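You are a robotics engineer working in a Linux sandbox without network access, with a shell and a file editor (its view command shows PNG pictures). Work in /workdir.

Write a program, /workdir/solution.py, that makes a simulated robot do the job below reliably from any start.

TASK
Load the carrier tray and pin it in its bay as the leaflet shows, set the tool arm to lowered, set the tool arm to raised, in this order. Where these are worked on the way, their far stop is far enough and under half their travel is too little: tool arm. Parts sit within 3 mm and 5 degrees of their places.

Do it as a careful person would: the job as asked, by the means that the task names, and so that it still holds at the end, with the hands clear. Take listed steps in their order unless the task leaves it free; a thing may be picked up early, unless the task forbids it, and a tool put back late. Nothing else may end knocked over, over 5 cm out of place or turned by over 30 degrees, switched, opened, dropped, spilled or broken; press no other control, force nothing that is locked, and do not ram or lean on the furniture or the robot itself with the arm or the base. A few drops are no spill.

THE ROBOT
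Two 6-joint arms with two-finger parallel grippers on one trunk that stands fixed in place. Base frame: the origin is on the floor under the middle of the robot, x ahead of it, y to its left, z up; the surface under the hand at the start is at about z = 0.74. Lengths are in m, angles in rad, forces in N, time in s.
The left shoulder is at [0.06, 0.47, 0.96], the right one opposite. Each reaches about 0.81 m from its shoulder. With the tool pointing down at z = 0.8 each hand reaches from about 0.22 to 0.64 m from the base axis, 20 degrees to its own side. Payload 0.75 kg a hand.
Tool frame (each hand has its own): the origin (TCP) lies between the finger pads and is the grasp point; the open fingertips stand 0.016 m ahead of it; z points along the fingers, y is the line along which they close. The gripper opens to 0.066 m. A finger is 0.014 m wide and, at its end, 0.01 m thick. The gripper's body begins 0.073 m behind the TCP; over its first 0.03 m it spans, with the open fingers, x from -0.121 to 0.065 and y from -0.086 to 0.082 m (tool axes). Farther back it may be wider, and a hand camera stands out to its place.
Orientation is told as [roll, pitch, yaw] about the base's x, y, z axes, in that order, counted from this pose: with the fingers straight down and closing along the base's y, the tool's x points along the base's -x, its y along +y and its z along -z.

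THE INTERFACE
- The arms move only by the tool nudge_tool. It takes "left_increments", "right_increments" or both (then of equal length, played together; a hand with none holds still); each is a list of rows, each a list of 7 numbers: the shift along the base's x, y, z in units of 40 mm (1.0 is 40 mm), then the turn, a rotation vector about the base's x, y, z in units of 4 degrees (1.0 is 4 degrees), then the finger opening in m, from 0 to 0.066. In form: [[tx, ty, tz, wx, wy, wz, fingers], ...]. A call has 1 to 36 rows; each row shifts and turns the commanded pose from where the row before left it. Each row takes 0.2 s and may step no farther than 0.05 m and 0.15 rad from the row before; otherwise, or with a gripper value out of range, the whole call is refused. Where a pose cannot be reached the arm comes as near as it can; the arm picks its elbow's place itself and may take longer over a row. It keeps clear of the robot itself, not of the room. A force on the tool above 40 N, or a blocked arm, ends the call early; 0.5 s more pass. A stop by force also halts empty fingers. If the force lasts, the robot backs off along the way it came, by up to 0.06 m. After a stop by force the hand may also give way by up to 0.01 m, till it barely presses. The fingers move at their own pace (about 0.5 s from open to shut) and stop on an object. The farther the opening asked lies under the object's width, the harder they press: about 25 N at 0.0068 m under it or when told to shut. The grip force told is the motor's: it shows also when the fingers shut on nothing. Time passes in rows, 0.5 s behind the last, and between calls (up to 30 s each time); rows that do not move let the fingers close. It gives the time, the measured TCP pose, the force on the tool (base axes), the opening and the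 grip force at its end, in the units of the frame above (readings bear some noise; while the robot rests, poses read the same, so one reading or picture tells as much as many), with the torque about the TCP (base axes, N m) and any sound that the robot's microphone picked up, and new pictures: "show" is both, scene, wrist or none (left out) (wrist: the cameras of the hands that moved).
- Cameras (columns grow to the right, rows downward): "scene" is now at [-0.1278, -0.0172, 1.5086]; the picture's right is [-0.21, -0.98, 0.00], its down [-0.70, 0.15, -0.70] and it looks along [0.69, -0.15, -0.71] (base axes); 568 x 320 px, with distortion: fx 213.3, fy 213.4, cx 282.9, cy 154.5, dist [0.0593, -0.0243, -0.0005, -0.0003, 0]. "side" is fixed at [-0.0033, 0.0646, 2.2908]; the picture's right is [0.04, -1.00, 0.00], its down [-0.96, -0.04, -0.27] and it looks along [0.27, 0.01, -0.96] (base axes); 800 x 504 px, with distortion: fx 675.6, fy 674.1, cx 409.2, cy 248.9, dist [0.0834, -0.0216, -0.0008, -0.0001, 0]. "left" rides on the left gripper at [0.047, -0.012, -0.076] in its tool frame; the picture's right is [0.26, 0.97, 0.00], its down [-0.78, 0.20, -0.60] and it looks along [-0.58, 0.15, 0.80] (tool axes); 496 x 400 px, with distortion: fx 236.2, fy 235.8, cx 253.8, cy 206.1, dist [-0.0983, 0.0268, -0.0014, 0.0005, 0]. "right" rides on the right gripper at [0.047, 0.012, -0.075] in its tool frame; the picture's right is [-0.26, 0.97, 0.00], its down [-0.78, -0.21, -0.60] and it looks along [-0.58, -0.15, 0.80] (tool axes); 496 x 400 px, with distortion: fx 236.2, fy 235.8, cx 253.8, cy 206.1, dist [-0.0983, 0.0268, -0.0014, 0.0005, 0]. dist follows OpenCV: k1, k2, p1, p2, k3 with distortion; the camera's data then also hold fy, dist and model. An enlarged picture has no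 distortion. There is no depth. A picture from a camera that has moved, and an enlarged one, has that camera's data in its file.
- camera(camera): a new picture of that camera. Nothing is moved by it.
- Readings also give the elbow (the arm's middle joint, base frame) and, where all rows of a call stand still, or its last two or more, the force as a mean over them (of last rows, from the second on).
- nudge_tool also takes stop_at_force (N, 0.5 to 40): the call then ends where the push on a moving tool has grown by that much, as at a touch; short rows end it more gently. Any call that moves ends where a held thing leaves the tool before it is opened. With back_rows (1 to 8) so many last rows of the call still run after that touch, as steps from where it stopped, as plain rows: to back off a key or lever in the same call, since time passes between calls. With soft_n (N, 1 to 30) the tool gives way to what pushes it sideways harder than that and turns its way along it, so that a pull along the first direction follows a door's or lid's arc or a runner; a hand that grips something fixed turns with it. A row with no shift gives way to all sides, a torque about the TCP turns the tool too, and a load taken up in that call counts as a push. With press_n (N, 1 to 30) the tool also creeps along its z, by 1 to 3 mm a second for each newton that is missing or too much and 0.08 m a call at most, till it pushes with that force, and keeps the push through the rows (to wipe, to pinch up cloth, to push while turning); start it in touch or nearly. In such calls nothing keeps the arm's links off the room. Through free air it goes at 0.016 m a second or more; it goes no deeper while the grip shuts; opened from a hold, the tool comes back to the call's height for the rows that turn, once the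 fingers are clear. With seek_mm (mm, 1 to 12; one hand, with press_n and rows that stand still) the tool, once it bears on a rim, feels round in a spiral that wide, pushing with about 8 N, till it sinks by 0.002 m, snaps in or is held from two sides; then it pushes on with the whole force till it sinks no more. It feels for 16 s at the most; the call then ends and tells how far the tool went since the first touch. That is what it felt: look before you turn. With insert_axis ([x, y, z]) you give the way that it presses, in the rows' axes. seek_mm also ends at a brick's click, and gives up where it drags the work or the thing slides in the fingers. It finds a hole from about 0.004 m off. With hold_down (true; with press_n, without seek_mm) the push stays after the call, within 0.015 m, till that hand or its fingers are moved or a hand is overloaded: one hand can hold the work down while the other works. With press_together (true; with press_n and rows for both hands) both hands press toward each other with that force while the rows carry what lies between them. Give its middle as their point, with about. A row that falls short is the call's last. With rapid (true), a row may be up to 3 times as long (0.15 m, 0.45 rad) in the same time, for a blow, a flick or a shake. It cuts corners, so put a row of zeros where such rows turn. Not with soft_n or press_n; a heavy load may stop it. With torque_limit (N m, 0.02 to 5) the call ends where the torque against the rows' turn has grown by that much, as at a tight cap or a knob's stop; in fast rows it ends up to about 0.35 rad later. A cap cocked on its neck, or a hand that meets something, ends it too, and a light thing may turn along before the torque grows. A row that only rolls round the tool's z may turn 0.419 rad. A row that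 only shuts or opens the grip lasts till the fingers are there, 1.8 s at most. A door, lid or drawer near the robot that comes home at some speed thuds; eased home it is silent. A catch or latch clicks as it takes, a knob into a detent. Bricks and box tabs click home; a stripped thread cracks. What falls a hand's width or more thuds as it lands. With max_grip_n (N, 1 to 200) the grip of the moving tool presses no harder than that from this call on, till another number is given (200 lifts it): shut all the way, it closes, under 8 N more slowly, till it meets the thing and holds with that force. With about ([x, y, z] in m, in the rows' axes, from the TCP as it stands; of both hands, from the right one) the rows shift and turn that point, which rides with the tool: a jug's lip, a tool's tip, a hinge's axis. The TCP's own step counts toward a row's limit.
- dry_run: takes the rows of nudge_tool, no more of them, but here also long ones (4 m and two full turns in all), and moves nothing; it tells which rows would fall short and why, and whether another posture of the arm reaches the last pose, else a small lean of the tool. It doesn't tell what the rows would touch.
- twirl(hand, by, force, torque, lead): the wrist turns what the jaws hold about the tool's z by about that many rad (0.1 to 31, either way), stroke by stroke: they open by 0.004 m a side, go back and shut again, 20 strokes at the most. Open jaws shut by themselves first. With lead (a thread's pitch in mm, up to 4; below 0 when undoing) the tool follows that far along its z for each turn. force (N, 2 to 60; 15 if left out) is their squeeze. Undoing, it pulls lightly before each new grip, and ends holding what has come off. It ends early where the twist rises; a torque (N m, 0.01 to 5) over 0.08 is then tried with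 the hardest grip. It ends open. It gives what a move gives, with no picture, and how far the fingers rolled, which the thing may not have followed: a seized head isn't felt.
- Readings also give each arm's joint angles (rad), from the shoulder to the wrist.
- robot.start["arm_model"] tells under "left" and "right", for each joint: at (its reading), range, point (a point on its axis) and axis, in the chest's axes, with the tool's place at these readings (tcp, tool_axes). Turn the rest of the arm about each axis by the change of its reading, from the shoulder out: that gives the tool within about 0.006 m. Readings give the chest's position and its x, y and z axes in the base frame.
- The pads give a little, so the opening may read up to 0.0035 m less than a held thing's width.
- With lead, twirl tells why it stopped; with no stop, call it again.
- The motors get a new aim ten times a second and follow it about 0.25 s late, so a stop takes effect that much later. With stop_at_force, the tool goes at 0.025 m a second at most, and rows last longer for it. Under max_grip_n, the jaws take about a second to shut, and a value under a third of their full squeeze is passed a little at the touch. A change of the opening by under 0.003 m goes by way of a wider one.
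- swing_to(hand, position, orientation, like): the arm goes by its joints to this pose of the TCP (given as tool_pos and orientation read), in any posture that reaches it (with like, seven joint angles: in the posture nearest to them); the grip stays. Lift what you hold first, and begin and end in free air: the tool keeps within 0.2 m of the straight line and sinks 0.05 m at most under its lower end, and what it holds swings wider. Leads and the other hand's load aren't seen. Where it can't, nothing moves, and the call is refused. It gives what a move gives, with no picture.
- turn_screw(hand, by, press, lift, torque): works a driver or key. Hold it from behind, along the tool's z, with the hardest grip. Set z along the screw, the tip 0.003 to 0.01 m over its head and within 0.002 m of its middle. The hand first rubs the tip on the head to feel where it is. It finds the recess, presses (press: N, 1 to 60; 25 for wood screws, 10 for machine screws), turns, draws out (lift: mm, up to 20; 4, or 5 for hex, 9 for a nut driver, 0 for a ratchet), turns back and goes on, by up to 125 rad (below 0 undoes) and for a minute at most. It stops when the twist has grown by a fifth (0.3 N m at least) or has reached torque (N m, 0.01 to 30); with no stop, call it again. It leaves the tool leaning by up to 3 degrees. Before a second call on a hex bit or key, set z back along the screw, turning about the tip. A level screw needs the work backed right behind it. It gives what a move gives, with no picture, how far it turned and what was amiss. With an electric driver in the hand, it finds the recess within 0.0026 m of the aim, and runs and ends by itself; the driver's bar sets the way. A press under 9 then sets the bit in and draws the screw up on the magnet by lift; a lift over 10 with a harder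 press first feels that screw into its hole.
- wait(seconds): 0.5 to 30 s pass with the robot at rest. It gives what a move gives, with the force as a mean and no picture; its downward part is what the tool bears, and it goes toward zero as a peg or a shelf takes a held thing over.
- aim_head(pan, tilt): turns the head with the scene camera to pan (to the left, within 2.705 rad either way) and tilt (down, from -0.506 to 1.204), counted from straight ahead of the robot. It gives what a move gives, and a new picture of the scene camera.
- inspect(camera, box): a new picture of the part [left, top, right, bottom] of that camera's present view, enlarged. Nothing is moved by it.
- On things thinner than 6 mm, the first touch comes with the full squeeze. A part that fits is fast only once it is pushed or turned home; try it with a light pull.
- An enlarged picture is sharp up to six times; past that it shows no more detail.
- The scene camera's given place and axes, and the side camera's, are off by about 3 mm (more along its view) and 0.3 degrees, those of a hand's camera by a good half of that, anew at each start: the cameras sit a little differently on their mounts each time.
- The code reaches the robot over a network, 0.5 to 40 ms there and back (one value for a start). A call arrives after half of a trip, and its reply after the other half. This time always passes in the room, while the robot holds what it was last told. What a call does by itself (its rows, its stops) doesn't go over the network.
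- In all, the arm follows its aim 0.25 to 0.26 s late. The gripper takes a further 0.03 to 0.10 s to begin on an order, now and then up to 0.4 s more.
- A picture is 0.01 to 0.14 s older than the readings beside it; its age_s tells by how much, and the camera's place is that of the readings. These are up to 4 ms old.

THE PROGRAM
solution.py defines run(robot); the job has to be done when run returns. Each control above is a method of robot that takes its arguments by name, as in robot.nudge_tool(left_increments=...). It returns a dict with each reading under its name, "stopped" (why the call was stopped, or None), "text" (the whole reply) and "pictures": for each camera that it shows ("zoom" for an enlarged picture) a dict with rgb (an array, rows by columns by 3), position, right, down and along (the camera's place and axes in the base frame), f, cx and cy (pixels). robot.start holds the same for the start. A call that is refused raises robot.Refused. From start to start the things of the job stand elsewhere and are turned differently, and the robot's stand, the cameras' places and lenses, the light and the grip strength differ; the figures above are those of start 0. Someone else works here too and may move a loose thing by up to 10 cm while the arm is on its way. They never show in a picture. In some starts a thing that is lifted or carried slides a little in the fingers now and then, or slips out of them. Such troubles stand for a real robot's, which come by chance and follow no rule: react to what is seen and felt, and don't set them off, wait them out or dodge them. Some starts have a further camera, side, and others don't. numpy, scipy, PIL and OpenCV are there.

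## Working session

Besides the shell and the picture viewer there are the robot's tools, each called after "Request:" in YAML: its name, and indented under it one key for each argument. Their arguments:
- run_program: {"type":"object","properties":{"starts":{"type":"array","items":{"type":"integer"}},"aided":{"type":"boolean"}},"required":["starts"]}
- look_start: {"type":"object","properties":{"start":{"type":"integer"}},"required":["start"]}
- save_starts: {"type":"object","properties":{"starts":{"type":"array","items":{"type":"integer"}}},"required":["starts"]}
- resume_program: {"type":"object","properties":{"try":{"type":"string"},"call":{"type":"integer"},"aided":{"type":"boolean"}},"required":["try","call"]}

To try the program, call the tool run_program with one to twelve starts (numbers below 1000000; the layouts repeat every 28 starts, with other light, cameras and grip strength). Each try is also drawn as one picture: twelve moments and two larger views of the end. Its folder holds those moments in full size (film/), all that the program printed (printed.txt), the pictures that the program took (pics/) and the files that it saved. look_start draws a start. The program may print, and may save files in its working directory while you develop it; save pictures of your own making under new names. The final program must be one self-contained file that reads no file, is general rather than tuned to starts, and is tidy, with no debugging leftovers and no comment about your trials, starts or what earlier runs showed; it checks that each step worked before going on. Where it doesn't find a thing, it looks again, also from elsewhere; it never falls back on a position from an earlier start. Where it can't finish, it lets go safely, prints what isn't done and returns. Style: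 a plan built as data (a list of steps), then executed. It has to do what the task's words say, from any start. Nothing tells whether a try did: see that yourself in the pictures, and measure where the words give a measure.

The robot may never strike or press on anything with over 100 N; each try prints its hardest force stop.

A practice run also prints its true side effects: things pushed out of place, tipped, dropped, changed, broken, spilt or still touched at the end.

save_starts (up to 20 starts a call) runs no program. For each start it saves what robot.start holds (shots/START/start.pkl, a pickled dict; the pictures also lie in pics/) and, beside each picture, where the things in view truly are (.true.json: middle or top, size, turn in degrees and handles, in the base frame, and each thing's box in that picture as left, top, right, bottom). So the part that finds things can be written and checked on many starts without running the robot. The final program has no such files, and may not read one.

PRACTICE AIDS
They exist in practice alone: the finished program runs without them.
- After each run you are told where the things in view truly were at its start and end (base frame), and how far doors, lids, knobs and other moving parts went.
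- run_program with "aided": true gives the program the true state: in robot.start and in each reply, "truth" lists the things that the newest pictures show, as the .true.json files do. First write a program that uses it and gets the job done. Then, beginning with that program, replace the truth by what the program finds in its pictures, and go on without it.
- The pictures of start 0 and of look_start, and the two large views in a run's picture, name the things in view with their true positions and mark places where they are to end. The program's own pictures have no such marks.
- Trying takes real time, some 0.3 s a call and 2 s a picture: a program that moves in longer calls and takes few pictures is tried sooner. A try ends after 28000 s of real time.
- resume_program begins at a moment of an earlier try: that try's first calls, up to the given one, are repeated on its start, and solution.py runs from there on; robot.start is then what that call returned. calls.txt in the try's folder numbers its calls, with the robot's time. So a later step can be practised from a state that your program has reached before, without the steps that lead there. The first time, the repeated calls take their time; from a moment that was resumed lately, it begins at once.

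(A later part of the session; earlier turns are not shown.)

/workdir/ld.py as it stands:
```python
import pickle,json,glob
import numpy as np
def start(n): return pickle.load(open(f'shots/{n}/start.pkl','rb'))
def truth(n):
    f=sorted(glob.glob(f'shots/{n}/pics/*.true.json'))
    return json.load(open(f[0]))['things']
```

```bash
cd /workdir; ls -R runs/004_start2 | head -70; head -c 3000 runs/004_start2/printed.txt; cat runs/004_start2/calls.txt
cat > mont.py <<'E'
import sys,cv2,numpy as np
def mont(files,out,cols=3,w=None):
    ims=[cv2.imread(f) if isinstance(f,str) else f for f in files]
    if w: ims=[cv2.resize(i,(w,int(i.shape[0]*w/i.shape[1])),interpolation=cv2.INTER_AREA if i.shape[1]>w else cv2.INTER_CUBIC) for i in ims]
    H=max(i.shape[0] for i in ims);W=max(i.shape[1] for i in ims)
    rows=(len(ims)+cols-1)//cols
    M=np.zeros((rows*H,cols*W,3),np.uint8)
    for k,i in enumerate(ims):
        i=i.copy()
        if isinstance(files[k],str): cv2.putText(i,files[k].split('/')[-1][:-4],(4,14),0,0.5,(0,255,255),1)
        M[k//cols*H:k//cols*H+i.shape[0],k%cols*W:k%cols*W+i.shape[1]]=i
    cv2.imwrite(out,M)
if __name__=='__main__':
    mont(sys.argv[4:],sys.argv[1],int(sys.argv[2]),int(sys.argv[3]) or None)
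E
python3 mont.py pics/m.png 3 640 runs/004_start2/pics/*zoom.png
```

```text
runs/004_start2:
calls.txt
film
film.png
log.pkl
pics
printed.txt
solution.py

runs/004_start2/film:
00_0s.png
01_0s.png
02_0s.png
03_4s.png
04_4s.png
05_4s.png
06_4s.png
07_4s.png
08_4s.png
09_5s.png
10_5s.png
11_5s.png

runs/004_start2/pics:
000_left.json
000_left.png
000_right.json
000_right.png
000_scene.json
000_scene.png
000_side.json
000_side.png
001_left.json
001_left.png
001_right.json
001_right.png
001_scene.json
001_scene.png
002_side.json
002_side.png
003_zoom.json
003_zoom.png
004_zoom.json
004_zoom.png
005_zoom.json
005_zoom.png
006_zoom.json
006_zoom.png
007_zoom.json
007_zoom.png
008_zoom.json
008_zoom.png
009_zoom.json
009_zoom.png
010_zoom.json
010_zoom.png
011_zoom.json
011_zoom.png
012_zoom.json
012_zoom.png
[{'name': 'carrier tray', 'centre': [0.494, 0.253, 0.758], 'size': [0.196, 0.206, 0.036], 'yaw': 122.0, 'tilt': 0, 'foot_top_z': [0.74, 0.776]}, {'name': 'sample coil', 'centre': [0.558, -0.385, 0.773], 'size': [0.046, 0.017, 0.067], 'yaw': 86.0, 'tilt': 0, 'foot_top_z': [0.74, 0.807]}, {'name': 'sample coil', 'centre': [0.557, -0.25, 0.773], 'size': [0.046, 0.017, 0.067], 'yaw': 121.0, 'tilt': 0, 'foot_top_z': [0.74, 0.807]}, {'name': 'sample coil', 'centre': [0.323, -0.22, 0.773], 'size': [0.046, 0.017, 0.067], 'yaw': -45.0, 'tilt': 0, 'foot_top_z': [0.74, 0.807]}, {'name': 'sample coil', 'centre': [0.494, -0.043, 0.783], 'size': [0.046, 0.017, 0.067], 'yaw': 88.0, 'tilt': 0, 'foot_top_z': [0.75, 0.817]}, {'name': 'sample coil', 'centre': [0.441, -0.203, 0.747], 'size': [0.046, 0.017, 0.067], 'yaw': 120.0, 'tilt': 95, 'foot_top_z': [0.731, 0.763]}, {'name': 'sample coil', 'centre': [0.579, -0.071, 0.783], 'size': [0.046, 0.017, 0.067], 'yaw': -35.0, 'tilt': 0, 'foot_top_z':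 [0.75, 0.817]}, {'name': 'index pin', 'centre': [0.279, 0.002, 0.76], 'size': [0.02, 0.02, 0.041], 'yaw': 44.0, 'tilt': 0, 'foot_top_z': [0.74, 0.781]}, {'name': 'tool arm', 'centre': [0.555, -0.071, 0.981], 'handles': [[0.555, -0.219, 0.938]], 'moves': 'slides', 'axis': [0.0, 0.0, -1.0], 'now': 0.0, 'shut_open': [0.0, 0.08]}, {'name': 'fifth feeler', 'centre': [0.533, -0.07, 0.913], 'moves': 'slides', 'axis': [0.0, 0.0, 1.0], 'now': -0.0, 'shut_open': [0.0, 0.007]}]
time_s: 4.2
left_tool_pos: [0.2468, 0.5469, 1.107]
left_orientation: [-0.016, 0.002, -0.005]
left_wrist_force: [-4.8, -1.7, -5.7]
left_wrist_torque: [-0.07, 0.02, 0.0]
left_finger_gap: 0.0661
left_grip_force: 0.1
left_joint angles: [-0.403, -0.499, 0.0, 1.885, 0.012, 1.763, -0.408]
left_elbow: [-0.0215, 0.4334, 1.255]
right_tool_pos: [0.2464, -0.5983, 1.1037]
right_orientation: [0.016, 0.004, 0.005]
right_wrist_force: [-3.0, 3.9, -3.9]
right_wrist_torque: [0.2, 0.17, -0.02]
right_finger_gap: 0.0661
right_grip_force: 0.1
right_joint angles: [-0.611, -0.421, 0.0, 1.84, 0.009, 1.735, -0.614]
right_elbow: [0.0044, -0.4327, 1.2582]
left joints allow a turn about the tool's z of: [2.618, -3.316]
right joints allow a turn about the tool's z of: [3.665, -2.443]
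chest position: [-0.0001, 0.0001, 0.9599]
chest axes: [[1.0, 0.0, 0.0], [0.0, 1.0, 0.0], [0.0, 0.0, 1.0]]
head pan, tilt: [0.023, 0.651]
[180, 168, 280, 243] 4.29 times; it has an f, cx and cy of its own {'position': array([-0.1203,  0.002 ,  1.5204]), 'right': array([ 0.0227, -0.9997,  0.    ]), 'down': array([-0.6052, -0.0137, -0.796 ]), 'along': array([ 0.7957,  0.0181, -0.6054]), 'f': 907.6, 'cx': 508.0, 'cy': -57.5, 'age_s': 0.025, 'rgb': (319, 568, 3)}
[183, 213, 343, 333] 4.21 times; it has an f, cx and cy of its own {'position': array([0.1399, 0.0141, 1.9018]), 'right': array([-0.0493, -0.9988,  0.    ]), 'down': array([-0.946 ,  0.0467, -0.3208]), 'along': array([ 0.3204, -0.0158, -0.9471]), 'f': 2844.2, 'cx': 1010.8, 'cy': 151.2, 'age_s': 0.05, 'rgb': (1 4.2 s nudge_tool
2 4.3 s camera
3 4.3 s inspect
4 4.3 s inspect
5 4.4 s inspect
6 4.4 s inspect
7 4.5 s inspect
8 4.5 s inspect
9 4.5 s inspect
10 4.6 s inspect
11 4.6 s inspect
12 4.7 s inspect
```

View /workdir/pics/m.png

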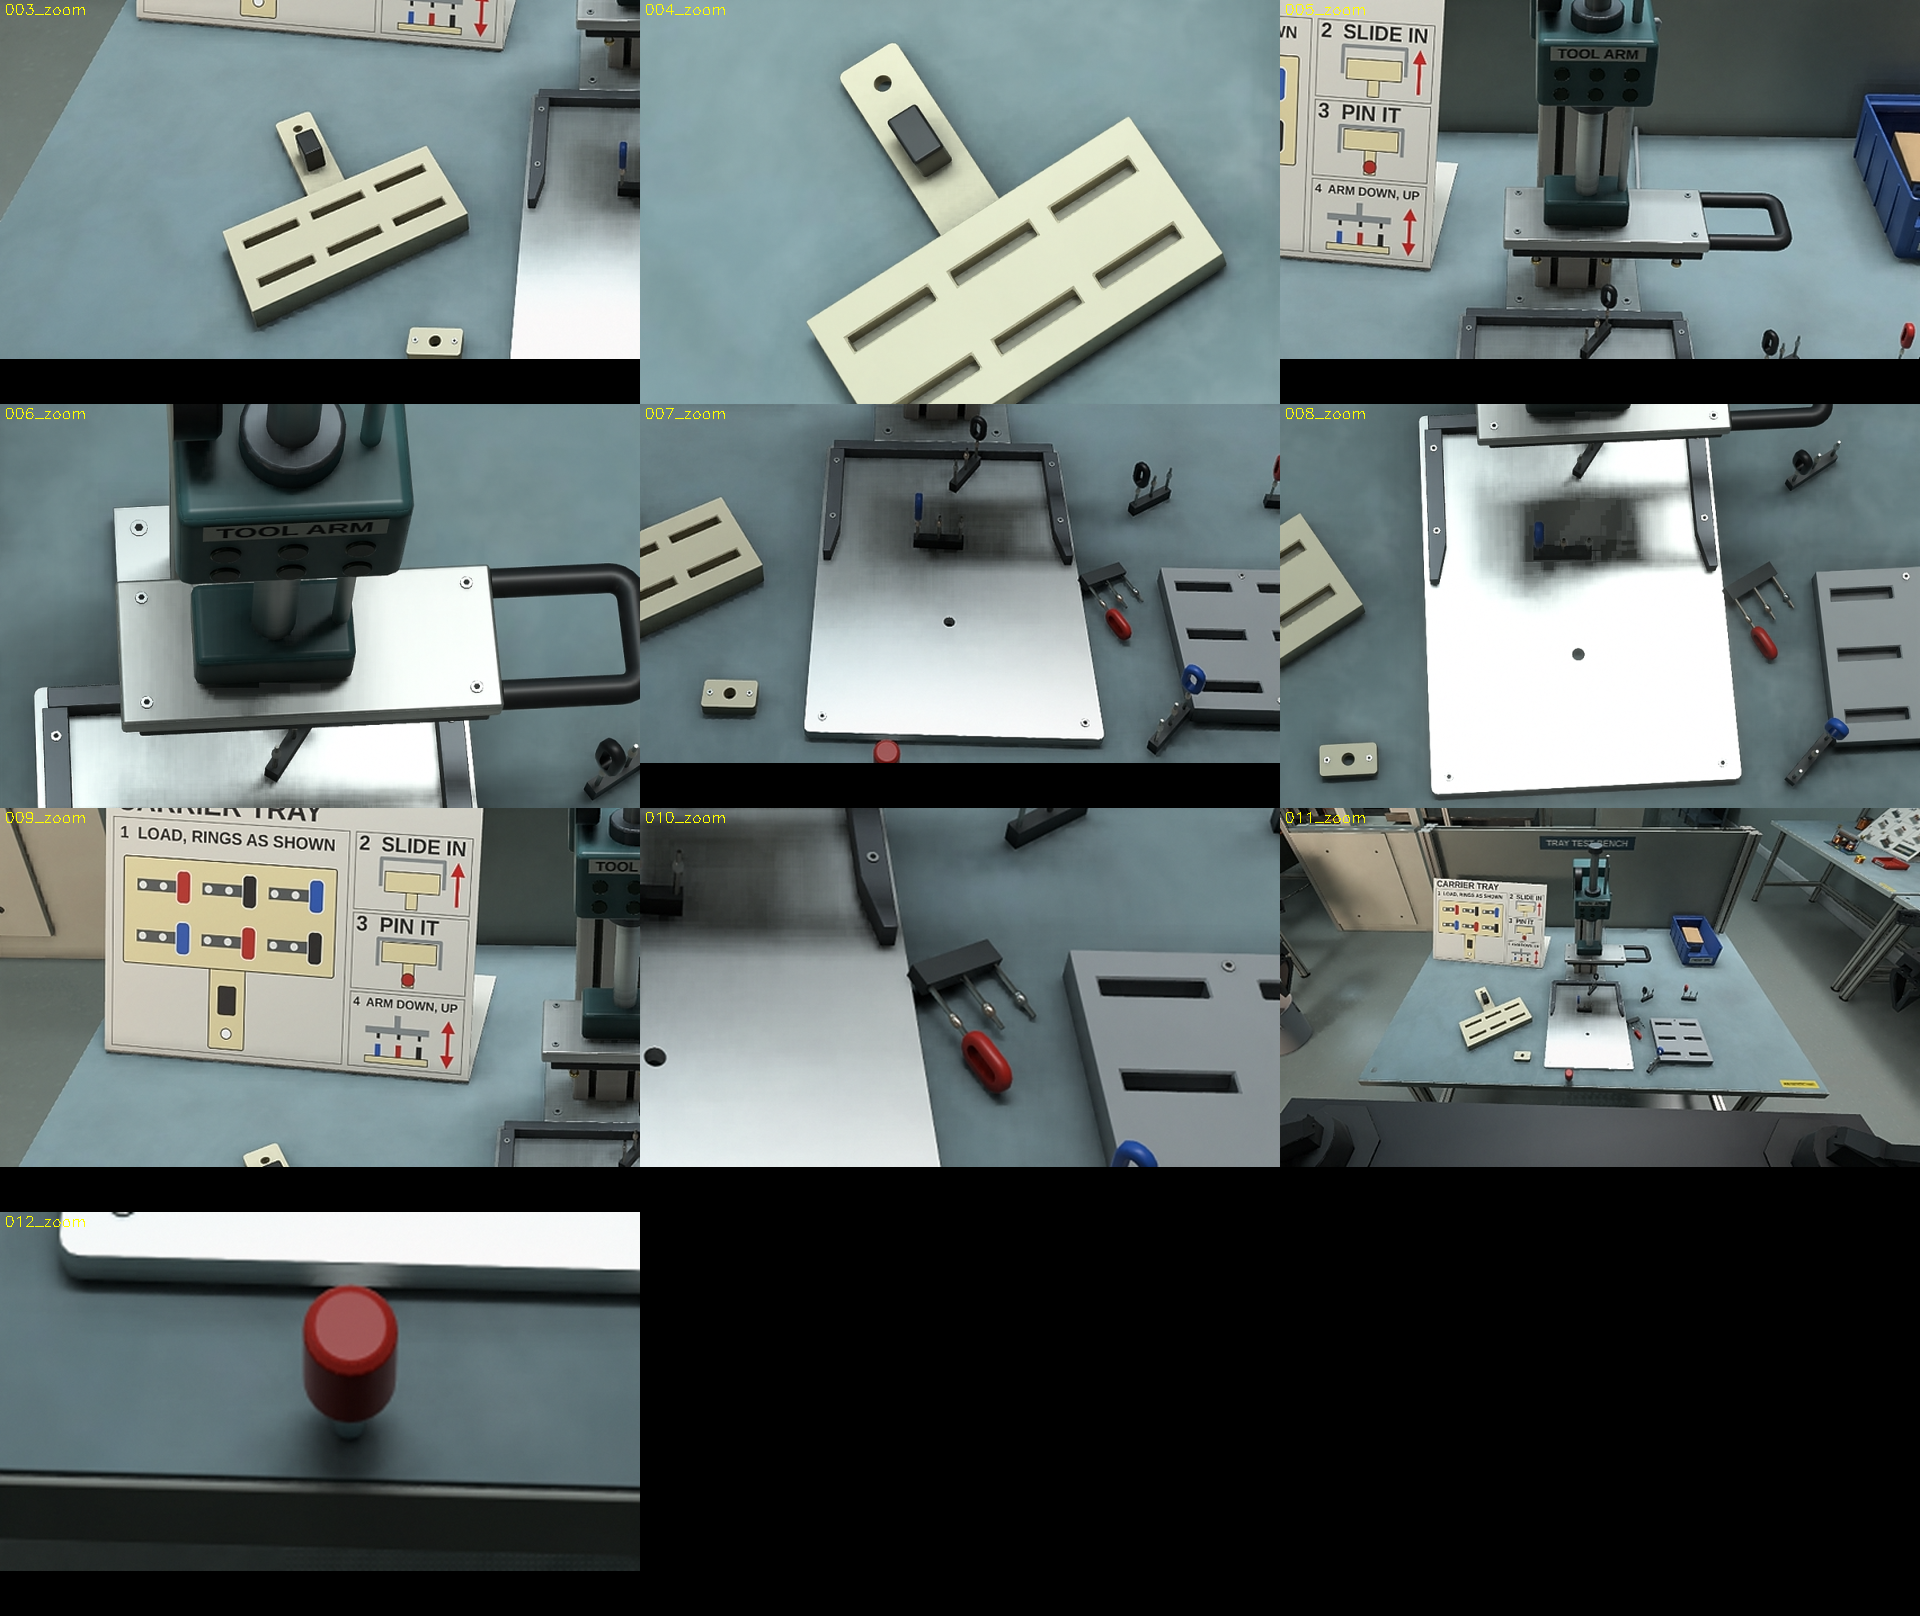

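```bash
cd /workdir; cat > kin.py <<'E'
import numpy as np, pickle
from scipy.spatial.transform import Rotation as Rot
def Rx(a): c,s=np.cos(a),np.sin(a); return np.array([[1,0,0],[0,c,-s],[0,s,c]])
def Ry(a): c,s=np.cos(a),np.sin(a); return np.array([[c,0,s],[0,1,0],[-s,0,c]])
def Rz(a): c,s=np.cos(a),np.sin(a); return np.array([[c,-s,0],[s,c,0],[0,0,1]])
DOWN=np.diag([-1.,1,-1])
def pose(R=np.eye(3),p=(0,0,0)):
    T=np.eye(4);T[:3,:3]=R;T[:3,3]=p;return T
def inv(T): return pose(T[:3,:3].T,-T[:3,:3].T@T[:3,3])
def rpy(o): return Rz(o[2])@Ry(o[1])@Rx(o[0])@DOWN
def rv(R): return Rot.from_matrix(R).as_rotvec()
def ex(w): return Rot.from_rotvec(w).as_matrix()
def read(r,h): return pose(rpy(r[h+'_orientation']),r[h+'_tool_pos'])
def joints(r,h): return np.array(r[h+'_joint angles'])[[0,1,3,4,5,6]]
UP,BEND,FORE,TOOL=0.30594,0.1962,0.3,0.1997
def fk(q,h,full=False):
    s=-1 if h=='left' else 1
    S=np.array([0.06,-0.47*s,0.96])
    R1=Rz(s*q[0]); E=S+R1@Ry(q[1]+BEND)@[0,0,UP]
    R3=R1@Ry(q[1]+q[2]); W=E+R3@[0,0,FORE]
    R=R3@Rz(s*q[3])@Ry(q[4])@Rz(s*q[5])
    T=pose(R,W+R[:,2]*TOOL)
    return (T,E,W) if full else T
def cam_pose(pic): return pose(np.array([pic['right'],pic['down'],pic['along']]).T,pic['position'])
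def proj(pic,p):
    d=np.array(p)-pic['position']
    x,y,z=d@pic['right'],d@pic['down'],d@pic['along']
    x=x/z;y=y/z
    k=pic.get('dist',[0]*5); r2=x*x+y*y; s=1+k[0]*r2+k[1]*r2*r2
    return np.stack([pic['cx']+pic['f']*x*s,pic['cy']+pic.get('fy',pic['f'])*y*s],-1)
E
python3 - <<'E'
import sys; sys.path.insert(0,'/workdir')
from kin import *
from ld import *
np.set_printoptions(precision=4,suppress=True,linewidth=200)
for n in range(8):
    s=start(n)
    for h in('left','right'):
        T=read(s,h);F=fk(joints(s,h),h)
        m=s['arm_model'][h]; F2=fk(np.array(m['at'])[[0,1,3,4,5,6]],h)
        pic=s['pictures'][h]
        C=inv(T)@cam_pose(pic)
        print(n,h,(F[:3,3]-T[:3,3])*1000,rv(F[:3,:3]@T[:3,:3].T), (F2[:3,3]-[0,0,.96]-m['tcp'])*1000,C[:3,3],C[:3,2],pic['f'],pic['cx'],pic['dist'][:2])
L=pickle.load(open('/workdir/runs/004_start2/log.pkl','rb'))
s=L[0]
for h in('left','right'):
    T=read(s,h);F=fk(joints(s,h),h)
    print(h,(F[:3,3]-T[:3,3])*1000,rv(F[:3,:3]@T[:3,:3].T))
print(L[2].keys())
E
```

```text
0 left [-0.0649 -0.1136  0.708 ] [-0.0012  0.001  -0.0009] [-0.0492 -0.093   0.0358] [ 0.0465 -0.0136 -0.0762] [-0.576   0.1527  0.803 ] 236.2 253.8 [-0.0983  0.0268]
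0 right [ 0.1844 -0.1938  0.0813] [0.0001 0.0014 0.0014] [-0.0396  0.047   0.0955] [ 0.0473  0.0129 -0.0749] [-0.5764 -0.1521  0.8028] 236.2 253.8 [-0.0983  0.0268]
1 left [ 0.1124 -0.2274  0.0556] [-0.      0.0014  0.001 ] [-0.0438  0.024   0.1255] [ 0.0466 -0.0137 -0.076 ] [-0.5764  0.154   0.8025] 236.2 253.8 [-0.0983  0.0268]
1 right [-0.0263  0.429   0.2723] [ 0.0009  0.0006 -0.0009] [-0.0441 -0.0176  0.0917] [ 0.0474  0.0129 -0.075 ] [-0.5775 -0.1534  0.8018] 236.2 253.8 [-0.0983  0.0268]
2 left [0.3418 0.0396 0.1019] [-0.0011  0.0002  0.    ] [-0.0183 -0.091   0.0603] [ 0.0482 -0.0121 -0.0759] [-0.5777  0.1525  0.8019] 236.2 253.8 [-0.0983  0.0268]
2 right [-0.2329  0.0367  0.0044] [0.0013 0.001  0.0006] [-0.0147  0.0874  0.0839] [ 0.0468  0.0125 -0.0748] [-0.5779 -0.1518  0.8018] 236.2 253.8 [-0.0983  0.0268]
3 left [0.2355 0.2895 0.4337] [-0.0013  0.0013 -0.0007] [-0.0694 -0.1641  0.0456] [ 0.048  -0.0134 -0.0759] [-0.5765  0.1507  0.8031] 236.2 253.8 [-0.0983  0.0268]
3 right [ 0.0832  0.292  -0.0423] [0.     0.0012 0.002 ] [-0.0657  0.0569  0.1418] [ 0.0467  0.013  -0.0746] [-0.5758 -0.153   0.8031] 236.2 253.8 [-0.0983  0.0268]
4 left [-0.056   0.1287  0.4138] [-0.0017  0.0009  0.    ] [ 0.0596 -0.0725  0.1154] [ 0.0462 -0.0125 -0.0758] [-0.5764  0.153   0.8027] 236.2 253.8 [-0.0983  0.0268]
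4 right [ 0.2791  0.1062 -0.2346] [-0.0003 -0.0002  0.0006] [-0.0297  0.1353  0.1122] [ 0.0476  0.0124 -0.0749] [-0.5778 -0.1511  0.802 ] 236.2 253.8 [-0.0983  0.0268]
5 left [ 0.2014  0.1272 -0.0527] [-0.0002  0.001   0.    ] [-0.0228 -0.056   0.1077] [ 0.0482 -0.0116 -0.0759] [-0.5758  0.1517  0.8033] 236.2 253.8 [-0.0983  0.0268]
5 right [0.1299 0.1145 0.0239] [ 0.0002 -0.0009  0.002 ] [0.0367 0.0077 0.1404] [ 0.0468  0.0124 -0.0747] [-0.5771 -0.1531  0.8022] 236.2 253.8 [-0.0983  0.0268]
6 left [-0.4833 -0.1693 -0.2238] [ 0.0008  0.0012 -0.0019] [-0.0094 -0.035   0.0539] [ 0.0481 -0.0112 -0.0757] [-0.5755  0.1514  0.8036] 236.2 253.8 [-0.0983  0.0268]
6 right [0.1308 0.3067 0.0717] [0.002 0.002 0.002] [0.0326 0.0969 0.0392] [ 0.0468  0.012  -0.0747] [-0.575  -0.1528  0.8038] 236.2 253.8 [-0.0983  0.0268]
7 left [-0.0117 -0.2163 -0.2755] [ 0.0009  0.0009 -0.002 ] [-0.0307 -0.0612  0.0717] [ 0.0481 -0.0117 -0.076 ] [-0.5776  0.1538  0.8017] 236.2 253.8 [-0.0983  0.0268]
7 right [-0.3335  0.5625 -0.0527] [-0.0001  0.0008  0.0024] [-0.0394  0.0742  0.1525] [ 0.0469  0.0124 -0.0748] [-0.5784 -0.1521  0.8014] 236.2 253.8 [-0.0983  0.0268]
left [0.1063 0.2274 0.4646] [ 0.0022  0.0001 -0.0023]
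right [-0.3752  0.1714  0.2296] [-0.0016  0.001  -0.0005]
dict_keys(['stopped', 'text', '4.29 times; it has an f, cx and cy of its own', 'truth', 'pictures'])
```

```bash
cd /workdir; cat > exp_common.py <<'E'
np.set_printoptions(precision=4,suppress=True,linewidth=200)
class Ex:
    def __init__(s,robot):
        s.robot=robot; s.r=robot.start; s.log=[]
        s.cmd={h:read(s.r,h) for h in('left','right')}; s.gap={'left':.066,'right':.066}
    def move(s,h,T,gap=None,step=0.03,tail=0,tag='',n=None,**kw):
        if gap is not None: s.gap[h]=gap
        d=T[:3,3]-s.cmd[h][:3,3]; w=rv(T[:3,:3]@s.cmd[h][:3,:3].T)
        n=n or int(max(np.linalg.norm(d)/step,np.linalg.norm(w)/(step*4)))+1
        rows=[[float(x) for x in list(d/n/.04)+list(np.degrees(w)/n/4)]+[s.gap[h]]]*n+[[0]*6+[s.gap[h]]]*tail
        while rows:
            s.r=s.robot.nudge_tool(**{h+'_increments':rows[:36]},**kw); rows=rows[36:]
        s.cmd[h]=T
        M=read(s.r,h)
        s.log.append(dict(kind='move',h=h,cmd=T,r=s.r,tag=tag))
        print(tag,h,'t',s.r['time_s'],'pos',M[:3,3],'err mm',(M[:3,3]-T[:3,3])*1000,'deg',np.degrees(rv(M[:3,:3]@T[:3,:3].T)),'F',s.r[h+'_wrist_force'],'gap',s.r[h+'_finger_gap'],s.r['stopped'])
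        return M
    def shot(s,cam,box=None,tag=''):
        r=s.robot.camera(camera=cam) if box is None else s.robot.inspect(camera=cam,box=[int(b) for b in box])
        pic=list(r['pictures'].values())[0]
        s.log.append(dict(kind='pic',cam=cam,pic=pic,r=s.r,truth=r.get('truth'),tag=tag,box=box))
        return pic
    def zoom(s,cam,pic,p,half,tag=''):
        u,v=proj(pic,p); H,W=pic['rgb'].shape[:2]; hv=half*H/W
        u=np.clip(u,half,W-half); v=np.clip(v,hv,H-hv)
        return s.shot(cam,[u-half,v-hv,u+half,v+hv],tag)
    def save(s): pickle.dump(s.log,open('log.pkl','wb'))
def P(p,o=(0,0,0)): return pose(rpy(np.radians(o)),p)
E
cat > e1.py <<'E'
def run(robot):
    e=Ex(robot)
    e.move('right',P([0.25,-0.6,1.1]))
    e.move('left',P([0.42,0.25,1.0]))
    T=P([0.45,0.25,0.86])
    e.move('left',T)
    e.move('left',T,tag='still'); e.move('left',T,tag='still',tail=5)
    for ax in range(3):
        for sg in [1]*8+[-1]*16+[1]*8:
            T=T.copy(); T[ax,3]+=sg*0.002
            e.move('left',T,tag=f'ax{ax}')
    for ax in range(3):
        for sg in [1]*5+[-1]*10+[1]*5:
            T=T.copy(); T[:3,:3]=ex(np.eye(3)[ax]*sg*np.radians(.5))@T[:3,:3]
            e.move('left',T,tag=f'rot{ax}')
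    pic=e.shot('left')
    e.shot('left',[124,100,372,300])
    sp=e.shot('side'); e.zoom('side',sp,[0.45,0.25,0.95],150)
    sc=e.shot('scene'); e.zoom('scene',sc,[0.45,0.25,0.95],90)
    e.save()
E
cat kin.py exp_common.py e1.py > solution.py
```

```text
(no output)
```

Request:
run_program:
  starts: [2]
  aided: true

```text
start 2: the program ran to its end; ended at 122 s after 167 calls; force stops 0; side effects: none; picture: runs/005_start2/film.png
truly, at the start (base frame, m): carrier tray middle [0.494, 0.253, 0.758], turned 122.0 degrees; sample coil middle [0.558, -0.385, 0.773], turned 86.0 degrees; sample coil middle [0.557, -0.25, 0.773], turned 121.0 degrees; sample coil middle [0.323, -0.22, 0.773], turned -45.0 degrees; sample coil middle [0.494, -0.043, 0.783], turned 88.0 degrees; sample coil middle [0.441, -0.203, 0.747], turned 120.0 degrees; sample coil middle [0.579, -0.071, 0.783], turned -35.0 degrees; index pin middle [0.279, 0.002, 0.76], turned 44.0 degrees; tool arm middle [0.555, -0.071, 0.981], slid to 0.0 (shut 0.0, open 0.08); fifth feeler middle [0.533, -0.07, 0.913], slid to -0.0 (shut 0.0, open 0.007)
truly, at the end (base frame, m): carrier tray middle [0.494, 0.253, 0.758], turned 122.0 degrees; sample coil middle [0.558, -0.385, 0.773], turned 86.0 degrees; sample coil middle [0.557, -0.25, 0.773], turned 121.0 degrees; sample coil middle [0.323, -0.22, 0.773], turned -45.0 degrees; sample coil middle [0.494, -0.043, 0.783], turned 88.0 degrees; sample coil middle [0.441, -0.203, 0.747], turned 120.0 degrees; sample coil middle [0.579, -0.071, 0.783], turned -35.0 degrees; index pin middle [0.279, 0.002, 0.76], turned 44.0 degrees; tool arm middle [0.555, -0.071, 0.981], slid to 0.0 (shut 0.0, open 0.08); fourth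 feeler middle [0.533, -0.009, 0.913], slid to -0.0 (shut 0.0, open 0.007); fifth feeler middle [0.533, -0.07, 0.913], slid to -0.0 (shut 0.0, open 0.007); leaflet middle [0.807, 0.304, 0.873], turned -96.0 degrees
truly, parts that move: tool arm slides from 0 (shut) to 80 (open) mm: 0 at the start, 0 to 0 on the way, 0 at the end; fifth feeler slides from 0 (shut) to 7 (open) mm: -0 at the start, -0 to -0 on the way, -0 at the end; fourth feeler slides from 0 (shut) to 7 (open) mm: -0 at the start, -0 to -0 on the way, -0 at the end
0.6] deg [-0.4098  0.6824 -0.5392] F [-4.5, 2.4, -1.2] gap 0.0661 None
rot2 left t 109.8 pos [0.4442 0.2531 0.8595] err mm [-5.8  3.1 -0.5] deg [-0.4172  0.6779 -0.2944] F [-0.8, 0.6, -0.6] gap 0.0661 None
rot2 left t 110.5 pos [0.4443 0.2531 0.8596] err mm [-5.7  3.1 -0.4] deg [-0.4215  0.6752 -0.5652] F [0.5, -0.3, -0.3] gap 0.0661 None
rot2 left t 111.2 pos [0.4444 0.2531 0.8596] err mm [-5.6  3.1 -0.4] deg [-0.4278  0.6713 -0.4922] F [1.9, -1.2, -0.1] gap 0.0661 None
rot2 left t 111.9 pos [0.4444 0.2531 0.8599] err mm [-5.6  3.1 -0.1] deg [-0.4248  0.6731  0.0078] F [-0.7, -0.1, -1.1] gap 0.0661 None
rot2 left t 112.7 pos [0.4445 0.253  0.8599] err mm [-5.5  3.  -0.1] deg [-0.5304  0.5593 -0.0077] F [0.3, -1.0, -0.4] gap 0.0661 None
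rot2 left t 113.4 pos [0.4445 0.2531 0.86  ] err mm [-5.5  3.1  0. ] deg [-0.5261  0.6215 -0.0804] F [-0.2, -0.6, -0.5] gap 0.0661 None
rot2 left t 114.1 pos [0.4446 0.2531 0.86  ] err mm [-5.4  3.1  0. ] deg [-0.5206  0.6262 -0.0961] F [0.9, -0.8, -0.8] gap 0.0661 None
rot2 left t 114.8 pos [0.4447 0.2531 0.8601] err mm [-5.3  3.1  0.1] deg [-0.5179  0.6284  0.4039] F [1.0, -2.3, -0.5] gap 0.0661 None
rot2 left t 115.5 pos [0.4447 0.2543 0.8603] err mm [-5.3  4.3  0.3] deg [-0.3963  0.6903  0.2159] F [-5.7, 3.5, -2.2] gap 0.0661 None
rot2 left t 116.2 pos [0.4451 0.254  0.8604] err mm [-4.9  4.   0.4] deg [-0.3914  0.5796  0.0853] F [-1.0, 0.0, -0.6] gap 0.0661 None
rot2 left t 117.0 pos [0.4449 0.2531 0.8604] err mm [-5.1  3.1  0.4] deg [-0.6124  0.7034  0.0714] F [-4.7, 2.1, -1.5] gap 0.0661 None
rot2 left t 117.7 pos [0.4453 0.2539 0.8605] err mm [-4.7  3.9  0.5] deg [-0.3847  0.528   0.3975] F [-2.5, 1.4, -1.2] gap 0.0661 None
rot2 left t 118.4 pos [0.445  0.2529 0.8606] err mm [-5.   2.9  0.6] deg [-0.6066  0.5979  0.3832] F [-3.9, 1.6, -1.7] gap 0.0661 None
rot2 left t 119.1 pos [0.4451 0.2529 0.8607] err mm [-4.9  2.9  0.7] deg [-0.6092  0.5952 -0.1168] F [-3.4, 2.2, -1.5] gap 0.0661 None
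rot2 left t 119.9 pos [0.4455 0.2534 0.8608] err mm [-4.5  3.4  0.8] deg [-0.5015  0.5294 -0.102 ] F [-2.5, 0.9, 0.0] gap 0.0661 None
rot2 left t 120.8 pos [0.4447 0.2532 0.8609] err mm [-5.3  3.2  0.9] deg [-0.5001  0.8119 -0.1996] F [-2.3, 0.7, 0.6] gap 0.0661 None
rot2 left t 121.5 pos [0.4451 0.2529 0.8609] err mm [-4.9  2.9  0.9] deg [-0.5634  0.6954 -0.5852] F [-1.1, 1.0, 0.2] gap 0.0661 None
rot2 left t 122.2 pos [0.4453 0.2531 0.861 ] err mm [-4.7  3.1  1. ] deg [-0.4006  0.5161 -0.1128] F [-0.7, 0.6, -0.1] gap 0.0661 None
```

```bash
cd /workdir; d=$(ls -d runs/*|tail -1); python3 - <<E
from kin import *
np.set_printoptions(precision=1,suppress=True,linewidth=200)
L=pickle.load(open('$d/log.pkl','rb'))
from scipy.optimize import least_squares
def ikn(T,h,q): return least_squares(lambda q:np.r_[fk(q,h)[:3,3]-T[:3,3],0.2*rv(fk(q,h)[:3,:3]@T[:3,:3].T)],q).x
for k,l in enumerate(L):
    if l['kind']=='move' and (k<38 or k%4==0):
        h=l['h'];q=joints(l['r'],h); qc=ikn(l['cmd'],h,q); M=read(l['r'],h)
        print(l['tag'],l['r']['time_s'],l['cmd'][:3,3]*1000,M[:3,3]*1000,'dq',(qc-q)*1000,l['r'][h+'_wrist_force'])
E
python3 mont.py pics/m.png 3 640 $d/pics/00[1-9]*.png
```

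```text
 3.4 [ 250. -600. 1100.] [ 245.9 -596.2 1104.1] dq [  8.9   7.2   8.9 -14.  -29.5   8.9] [-3.7, 3.3, -3.5]
 5.7 [ 420.  250. 1000.] [420.1 249.2 994.4] dq [  3.5 -17.9   7.6 -10.   -9.1   3.5] [10.2, -5.4, 2.2]
 7.2 [450. 250. 860.] [446.5 250.6 870.2] dq [  2.6  32.9 -16.8 -12.   -2.6   9.6] [1.6, -1.4, 3.9]
still 7.9 [450. 250. 860.] [446.5 250.6 869.3] dq [  2.6  30.9 -18.8 -14.    1.4   9.6] [0.7, -0.9, 4.3]
still 9.6 [450. 250. 860.] [446.3 250.9 868.8] dq [  2.6  30.9 -20.8 -14.    1.4   9.6] [1.1, -0.7, 3.4]
ax0 10.3 [452. 250. 860.] [446.8 252.1 866.6] dq [  3.4  31.  -27.4 -14.    5.   10.4] [-7.1, 3.7, 0.6]
ax0 11.1 [454. 250. 860.] [448.6 251.8 865.4] dq [  3.3  29.1 -29.  -14.    6.5   8.3] [-9.0, 4.4, 0.8]
ax0 11.8 [456. 250. 860.] [450.6 252.4 865.3] dq [  4.1  29.2 -30.8 -14.    7.2  10.1] [-8.8, 3.9, -0.2]
ax0 12.5 [458. 250. 860.] [452.3 252.8 865.1] dq [  4.   30.3 -32.6 -14.    8.8  11. ] [-9.8, 4.3, -0.1]
ax0 13.2 [460. 250. 860.] [454.7 251.8 865.6] dq [  3.8  28.5 -27.4 -14.    5.5   8.8] [-9.2, 5.0, -0.7]
ax0 13.9 [462. 250. 860.] [456.8 252.1 865.6] dq [  3.7  28.7 -29.3 -14.    7.3  10.7] [-8.7, 4.6, 0.5]
ax0 14.7 [464. 250. 860.] [458.8 251.6 865.7] dq [  2.7  28.9 -28.3 -14.    6.    9.7] [-9.5, 4.2, -0.2]
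ax0 15.4 [466. 250. 860.] [460.4 252.3 865.3] dq [  4.6  29.1 -30.3 -14.    5.8   9.6] [-9.0, 5.4, -0.7]
ax0 16.1 [464. 250. 860.] [460.5 252.4 865.3] dq [  6.7  23.9 -21.3 -14.    2.   11.7] [-2.4, 1.1, 2.2]
ax0 16.8 [462. 250. 860.] [460.4 252.4 865.1] dq [  8.7  18.7 -12.3 -14.   -1.7  13.7] [2.3, -1.2, 2.0]
ax0 17.5 [460. 250. 860.] [457.7 253.  862.7] dq [  8.8  13.5 -13.4 -14.   -1.5  15.8] [4.9, -2.5, 0.8]
ax0 18.2 [458. 250. 860.] [456.2 252.7 861.1] dq [  9.    8.3 -11.6 -14.   -2.2  16. ] [5.7, -3.4, 0.3]
ax0 19.0 [456. 250. 860.] [453.2 253.7 858.4] dq [ 10.1   4.2 -12.8 -14.    0.2  17.1] [6.4, -3.0, 0.0]
ax0 19.7 [454. 250. 860.] [450.6 253.9 856.1] dq [ 10.3  -0.9 -13.  -14.   -0.5  17.3] [8.4, -4.0, -1.5]
ax0 20.4 [452. 250. 860.] [448.7 254.1 854.4] dq [ 10.4  -6.  -11.4 -14.   -2.   17.4] [8.7, -3.5, -1.3]
ax0 21.1 [450. 250. 860.] [446.1 253.8 852.7] dq [  9.6 -11.1 -11.8 -14.   -2.6  16.6] [10.4, -4.2, -2.3]
ax0 21.8 [448. 250. 860.] [443.8 253.9 852. ] dq [  7.8 -10.1 -12.2 -14.   -2.1  14.8] [10.6, -4.9, -2.5]
ax0 22.5 [446. 250. 860.] [442.1 254.9 853.1] dq [ 10.   -8.1 -11.7 -14.   -3.6  17. ] [10.1, -5.1, -2.2]
ax0 23.3 [444. 250. 860.] [439.9 254.4 852.6] dq [ 10.3 -10.1 -12.2 -14.   -2.1  16.3] [9.9, -5.0, -1.8]
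ax0 24.0 [442. 250. 860.] [438.3 254.6 852.7] dq [  9.5 -10.1 -10.8 -14.   -2.5  16.5] [10.3, -4.9, -1.6]
ax0 24.7 [440. 250. 860.] [436.4 254.2 852.8] dq [  9.8 -11.  -11.5 -14.   -1.9  16.8] [10.2, -5.1, -2.1]
ax0 25.4 [438. 250. 860.] [434.1 254.1 852.5] dq [ 10.1 -10.9 -11.2 -14.   -2.3  17.1] [10.3, -5.0, -2.0]
ax0 26.1 [436. 250. 860.] [432.3 254.  853.4] dq [  9.4 -10.9  -8.9 -14.   -3.6  16.4] [10.6, -5.5, -2.3]
ax0 26.9 [434. 250. 860.] [430.4 254.8 853.2] dq [  9.7  -8.7 -12.7 -14.   -1.9  18.7] [9.5, -4.9, -1.9]
ax0 27.6 [436. 250. 860.] [430.4 254.7 853.3] dq [  7.4  -3.9 -20.9 -14.    1.4  16.4] [3.5, -1.4, -3.1]
ax0 28.3 [438. 250. 860.] [430.6 254.5 853.7] dq [  5.1   1.1 -27.2 -14.    4.7  14.1] [-2.8, 1.5, -3.9]
ax0 29.0 [440. 250. 860.] [432.7 253.9 855.7] dq [  4.8   6.  -28.5 -14.    7.1  11.8] [-3.8, 1.6, -2.5]
ax0 29.7 [442. 250. 860.] [435.  253.8 857.3] dq [  4.5  10.9 -29.8 -14.    6.5  11.5] [-6.1, 1.5, -2.8]
ax0 30.4 [444. 250. 860.] [437.5 253.3 860.2] dq [  5.3  15.9 -28.2 -14.    4.9  10.3] [-5.5, 3.5, -1.2]
ax0 31.2 [446. 250. 860.] [439.4 252.6 862. ] dq [  3.   20.9 -27.7 -14.    4.4  10. ] [-5.7, 2.5, -1.3]
ax0 31.9 [448. 250. 860.] [442.8 252.4 864.5] dq [  4.8  25.9 -27.2 -14.    4.9  11.8] [-7.3, 3.6, -0.1]
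ax0 32.6 [450. 250. 860.] [444.7 252.2 865.8] dq [  3.6  29.9 -27.8 -14.    4.4   9.6] [-9.3, 4.4, -0.1]
ax1 33.3 [450. 252. 860.] [445.3 253.3 866. ] dq [  3.7  27.1 -22.9 -14.    2.4   8.7] [-4.4, 2.6, 0.0]
ax1 35.5 [450. 258. 860.] [447.1 258.4 865. ] dq [  3.9  18.8 -11.7 -14.   -3.4  10.9] [3.3, -2.3, 2.6]
ax1 38.3 [450. 266. 860.] [446.9 266.9 860.9] dq [  3.9   8.   -9.5 -16.   -3.9  10.9] [6.3, -4.3, 1.1]
ax1 41.2 [450. 258. 860.] [444.7 262.8 860.9] dq [  8.9  18.8 -27.7 -16.    3.6  17.9] [-4.9, 4.0, -1.5]
ax1 44.0 [450. 250. 860.] [445.7 253.9 865.9] dq [  9.6  29.9 -27.8 -14.    4.4  14.6] [-8.0, 4.7, 0.7]
ax1 47.0 [450. 242. 860.] [446.5 246.7 866.2] dq [ 11.   28.5 -26.5 -14.    4.6  18. ] [-8.4, 5.2, -0.1]
ax1 49.9 [450. 234. 860.] [445.8 238.2 865.4] dq [  8.2  28.5 -29.1 -14.    7.1  15.2] [-8.7, 6.1, -0.7]
ax1 52.8 [450. 242. 860.] [447.4 242.8 864.2] dq [  4.   16.5 -12.5 -14.    0.6  11. ] [3.1, -1.7, 2.5]
ax1 55.6 [450. 250. 860.] [446.  251.1 859.1] dq [  3.6   4.9 -13.8 -16.   -2.6   9.6] [7.6, -5.4, 0.2]
ax2 58.5 [450. 250. 868.] [443.8 252.7 859.5] dq [  5.6  -7.5 -22.9 -16.    7.   10.6] [3.3, -2.9, -4.2]
ax2 61.4 [450. 250. 876.] [442.9 253.8 864.5] dq [  5.6 -12.5 -23.8 -16.    4.8  10.6] [-1.4, 0.7, -5.6]
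ax2 64.2 [450. 250. 868.] [445.6 252.6 865.2] dq [  5.6   1.5 -13.9 -16.   -5.   10.6] [3.0, -1.2, -1.2]
ax2 67.1 [450. 250. 860.] [446.9 252.2 863. ] dq [  5.6  15.9 -13.8 -16.   -2.6  10.6] [5.1, -2.8, 1.5]
ax2 70.0 [450. 250. 852.] [448.3 251.3 860.7] dq [  7.6  28.9 -13.3 -16.   -1.   12.6] [1.9, -1.4, 2.9]
ax2 72.8 [450. 250. 844.] [447.8 251.9 853.6] dq [  7.6  31.3 -18.6 -16.    0.9  12.6] [1.4, -1.0, 4.4]
ax2 75.7 [450. 250. 852.] [444.8 253.6 853.2] dq [  7.6  17.9 -26.3 -16.    4.   12.6] [-6.2, 2.7, -1.3]
ax2 78.6 [450. 250. 860.] [443.6 254.2 855.2] dq [  7.6   2.9 -25.8 -16.    4.4  12.6] [-3.9, 2.1, -3.9]
rot0 81.5 [450. 250. 860.] [444.4 254.1 860. ] dq [  9.1  15.2 -24.8 -18.    3.   11.9] [-5.0, 3.0, -2.0]
rot0 84.4 [450. 250. 860.] [446.  252.7 860.3] dq [  7.4  10.  -15.2 -17.2  -4.4  13.5] [2.0, -1.0, 0.2]
rot0 87.3 [450. 250. 860.] [445.2 251.5 856.9] dq [  2.8   0.1 -12.3 -10.5  -3.5   8.3] [8.2, -4.2, -1.0]
rot0 90.2 [450. 250. 860.] [445.2 252.1 854. ] dq [  7.9  -2.6 -18.  -23.6   5.8  18.5] [9.0, -5.3, -1.4]
rot0 93.0 [450. 250. 860.] [444.1 254.4 856.2] dq [  9.6   6.9 -27.8 -19.    6.4  14.6] [-3.0, 2.4, -3.2]
rot1 96.1 [450. 250. 860.] [444.7 252.4 864.3] dq [  5.1  24.9 -25.9 -14.1   2.2  10.5] [-7.9, 3.0, -0.4]
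rot1 99.0 [450. 250. 860.] [447.9 252.2 863.8] dq [  8.8  15.8 -12.8 -16.4  -2.2  18.3] [4.0, -2.4, 1.5]
rot1 101.9 [450. 250. 860.] [445.8 253.  856.9] dq [  7.5  -1.8 -10.8 -17.   -6.   16.4] [7.1, -3.5, 0.2]
rot1 104.8 [450. 250. 860.] [443.9 253.4 853.1] dq [  6.4  -3.3 -20.  -17.3   3.7  13.6] [1.2, -0.6, -4.1]
rot1 107.6 [450. 250. 860.] [444.1 252.7 859.1] dq [  2.6  13.9 -25.8 -10.    6.4   7.6] [-4.7, 2.7, -1.3]
rot2 110.5 [450. 250. 860.] [444.3 253.1 859.6] dq [  5.6  13.9 -25.8 -14.    3.4  24.5] [0.5, -0.3, -0.3]
rot2 113.4 [450. 250. 860.] [444.5 253.1 860. ] dq [  5.6  13.9 -23.8 -14.    4.4  14.1] [-0.2, -0.6, -0.5]
rot2 116.2 [450. 250. 860.] [445.1 254.  860.4] dq [  7.6  13.9 -23.8 -12.    3.4  13.2] [-1.0, 0.0, -0.6]
rot2 119.1 [450. 250. 860.] [445.1 252.9 860.7] dq [  7.6  13.9 -21.8 -17.    1.4  17.7] [-3.4, 2.2, -1.5]
rot2 122.2 [450. 250. 860.] [445.3 253.1 861. ] dq [  5.6  13.9 -20.8 -12.    1.4  14.6] [-0.7, 0.6, -0.1][ WARN:0@0.022] global loadsave.cpp:275 findDecoder imread_('runs/005_start2/pics/00[1-9]*.png'): can't open/read file: check file path/integrity
Traceback (most recent call last):
  File "/workdir/mont.py", line 14, in <module>
    mont(sys.argv[4:],sys.argv[1],int(sys.argv[2]),int(sys.argv[3]) or None)
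    ~~~~^^^^^^^^^^^^^^^^^^^^^^^^^^^^^^^^^^^^^^^^^^^^^^^^^^^^^^^^^^^^^^^^^^^^
  File "/workdir/mont.py", line 4, in mont
    if w: ims=[cv2.resize(i,(w,int(i.shape[0]*w/i.shape[1])),interpolation=cv2.INTER_AREA if i.shape[1]>w else cv2.INTER_CUBIC) for i in ims]
                                   ^^^^^^^
AttributeError: 'NoneType' object has no attribute 'shape'
```

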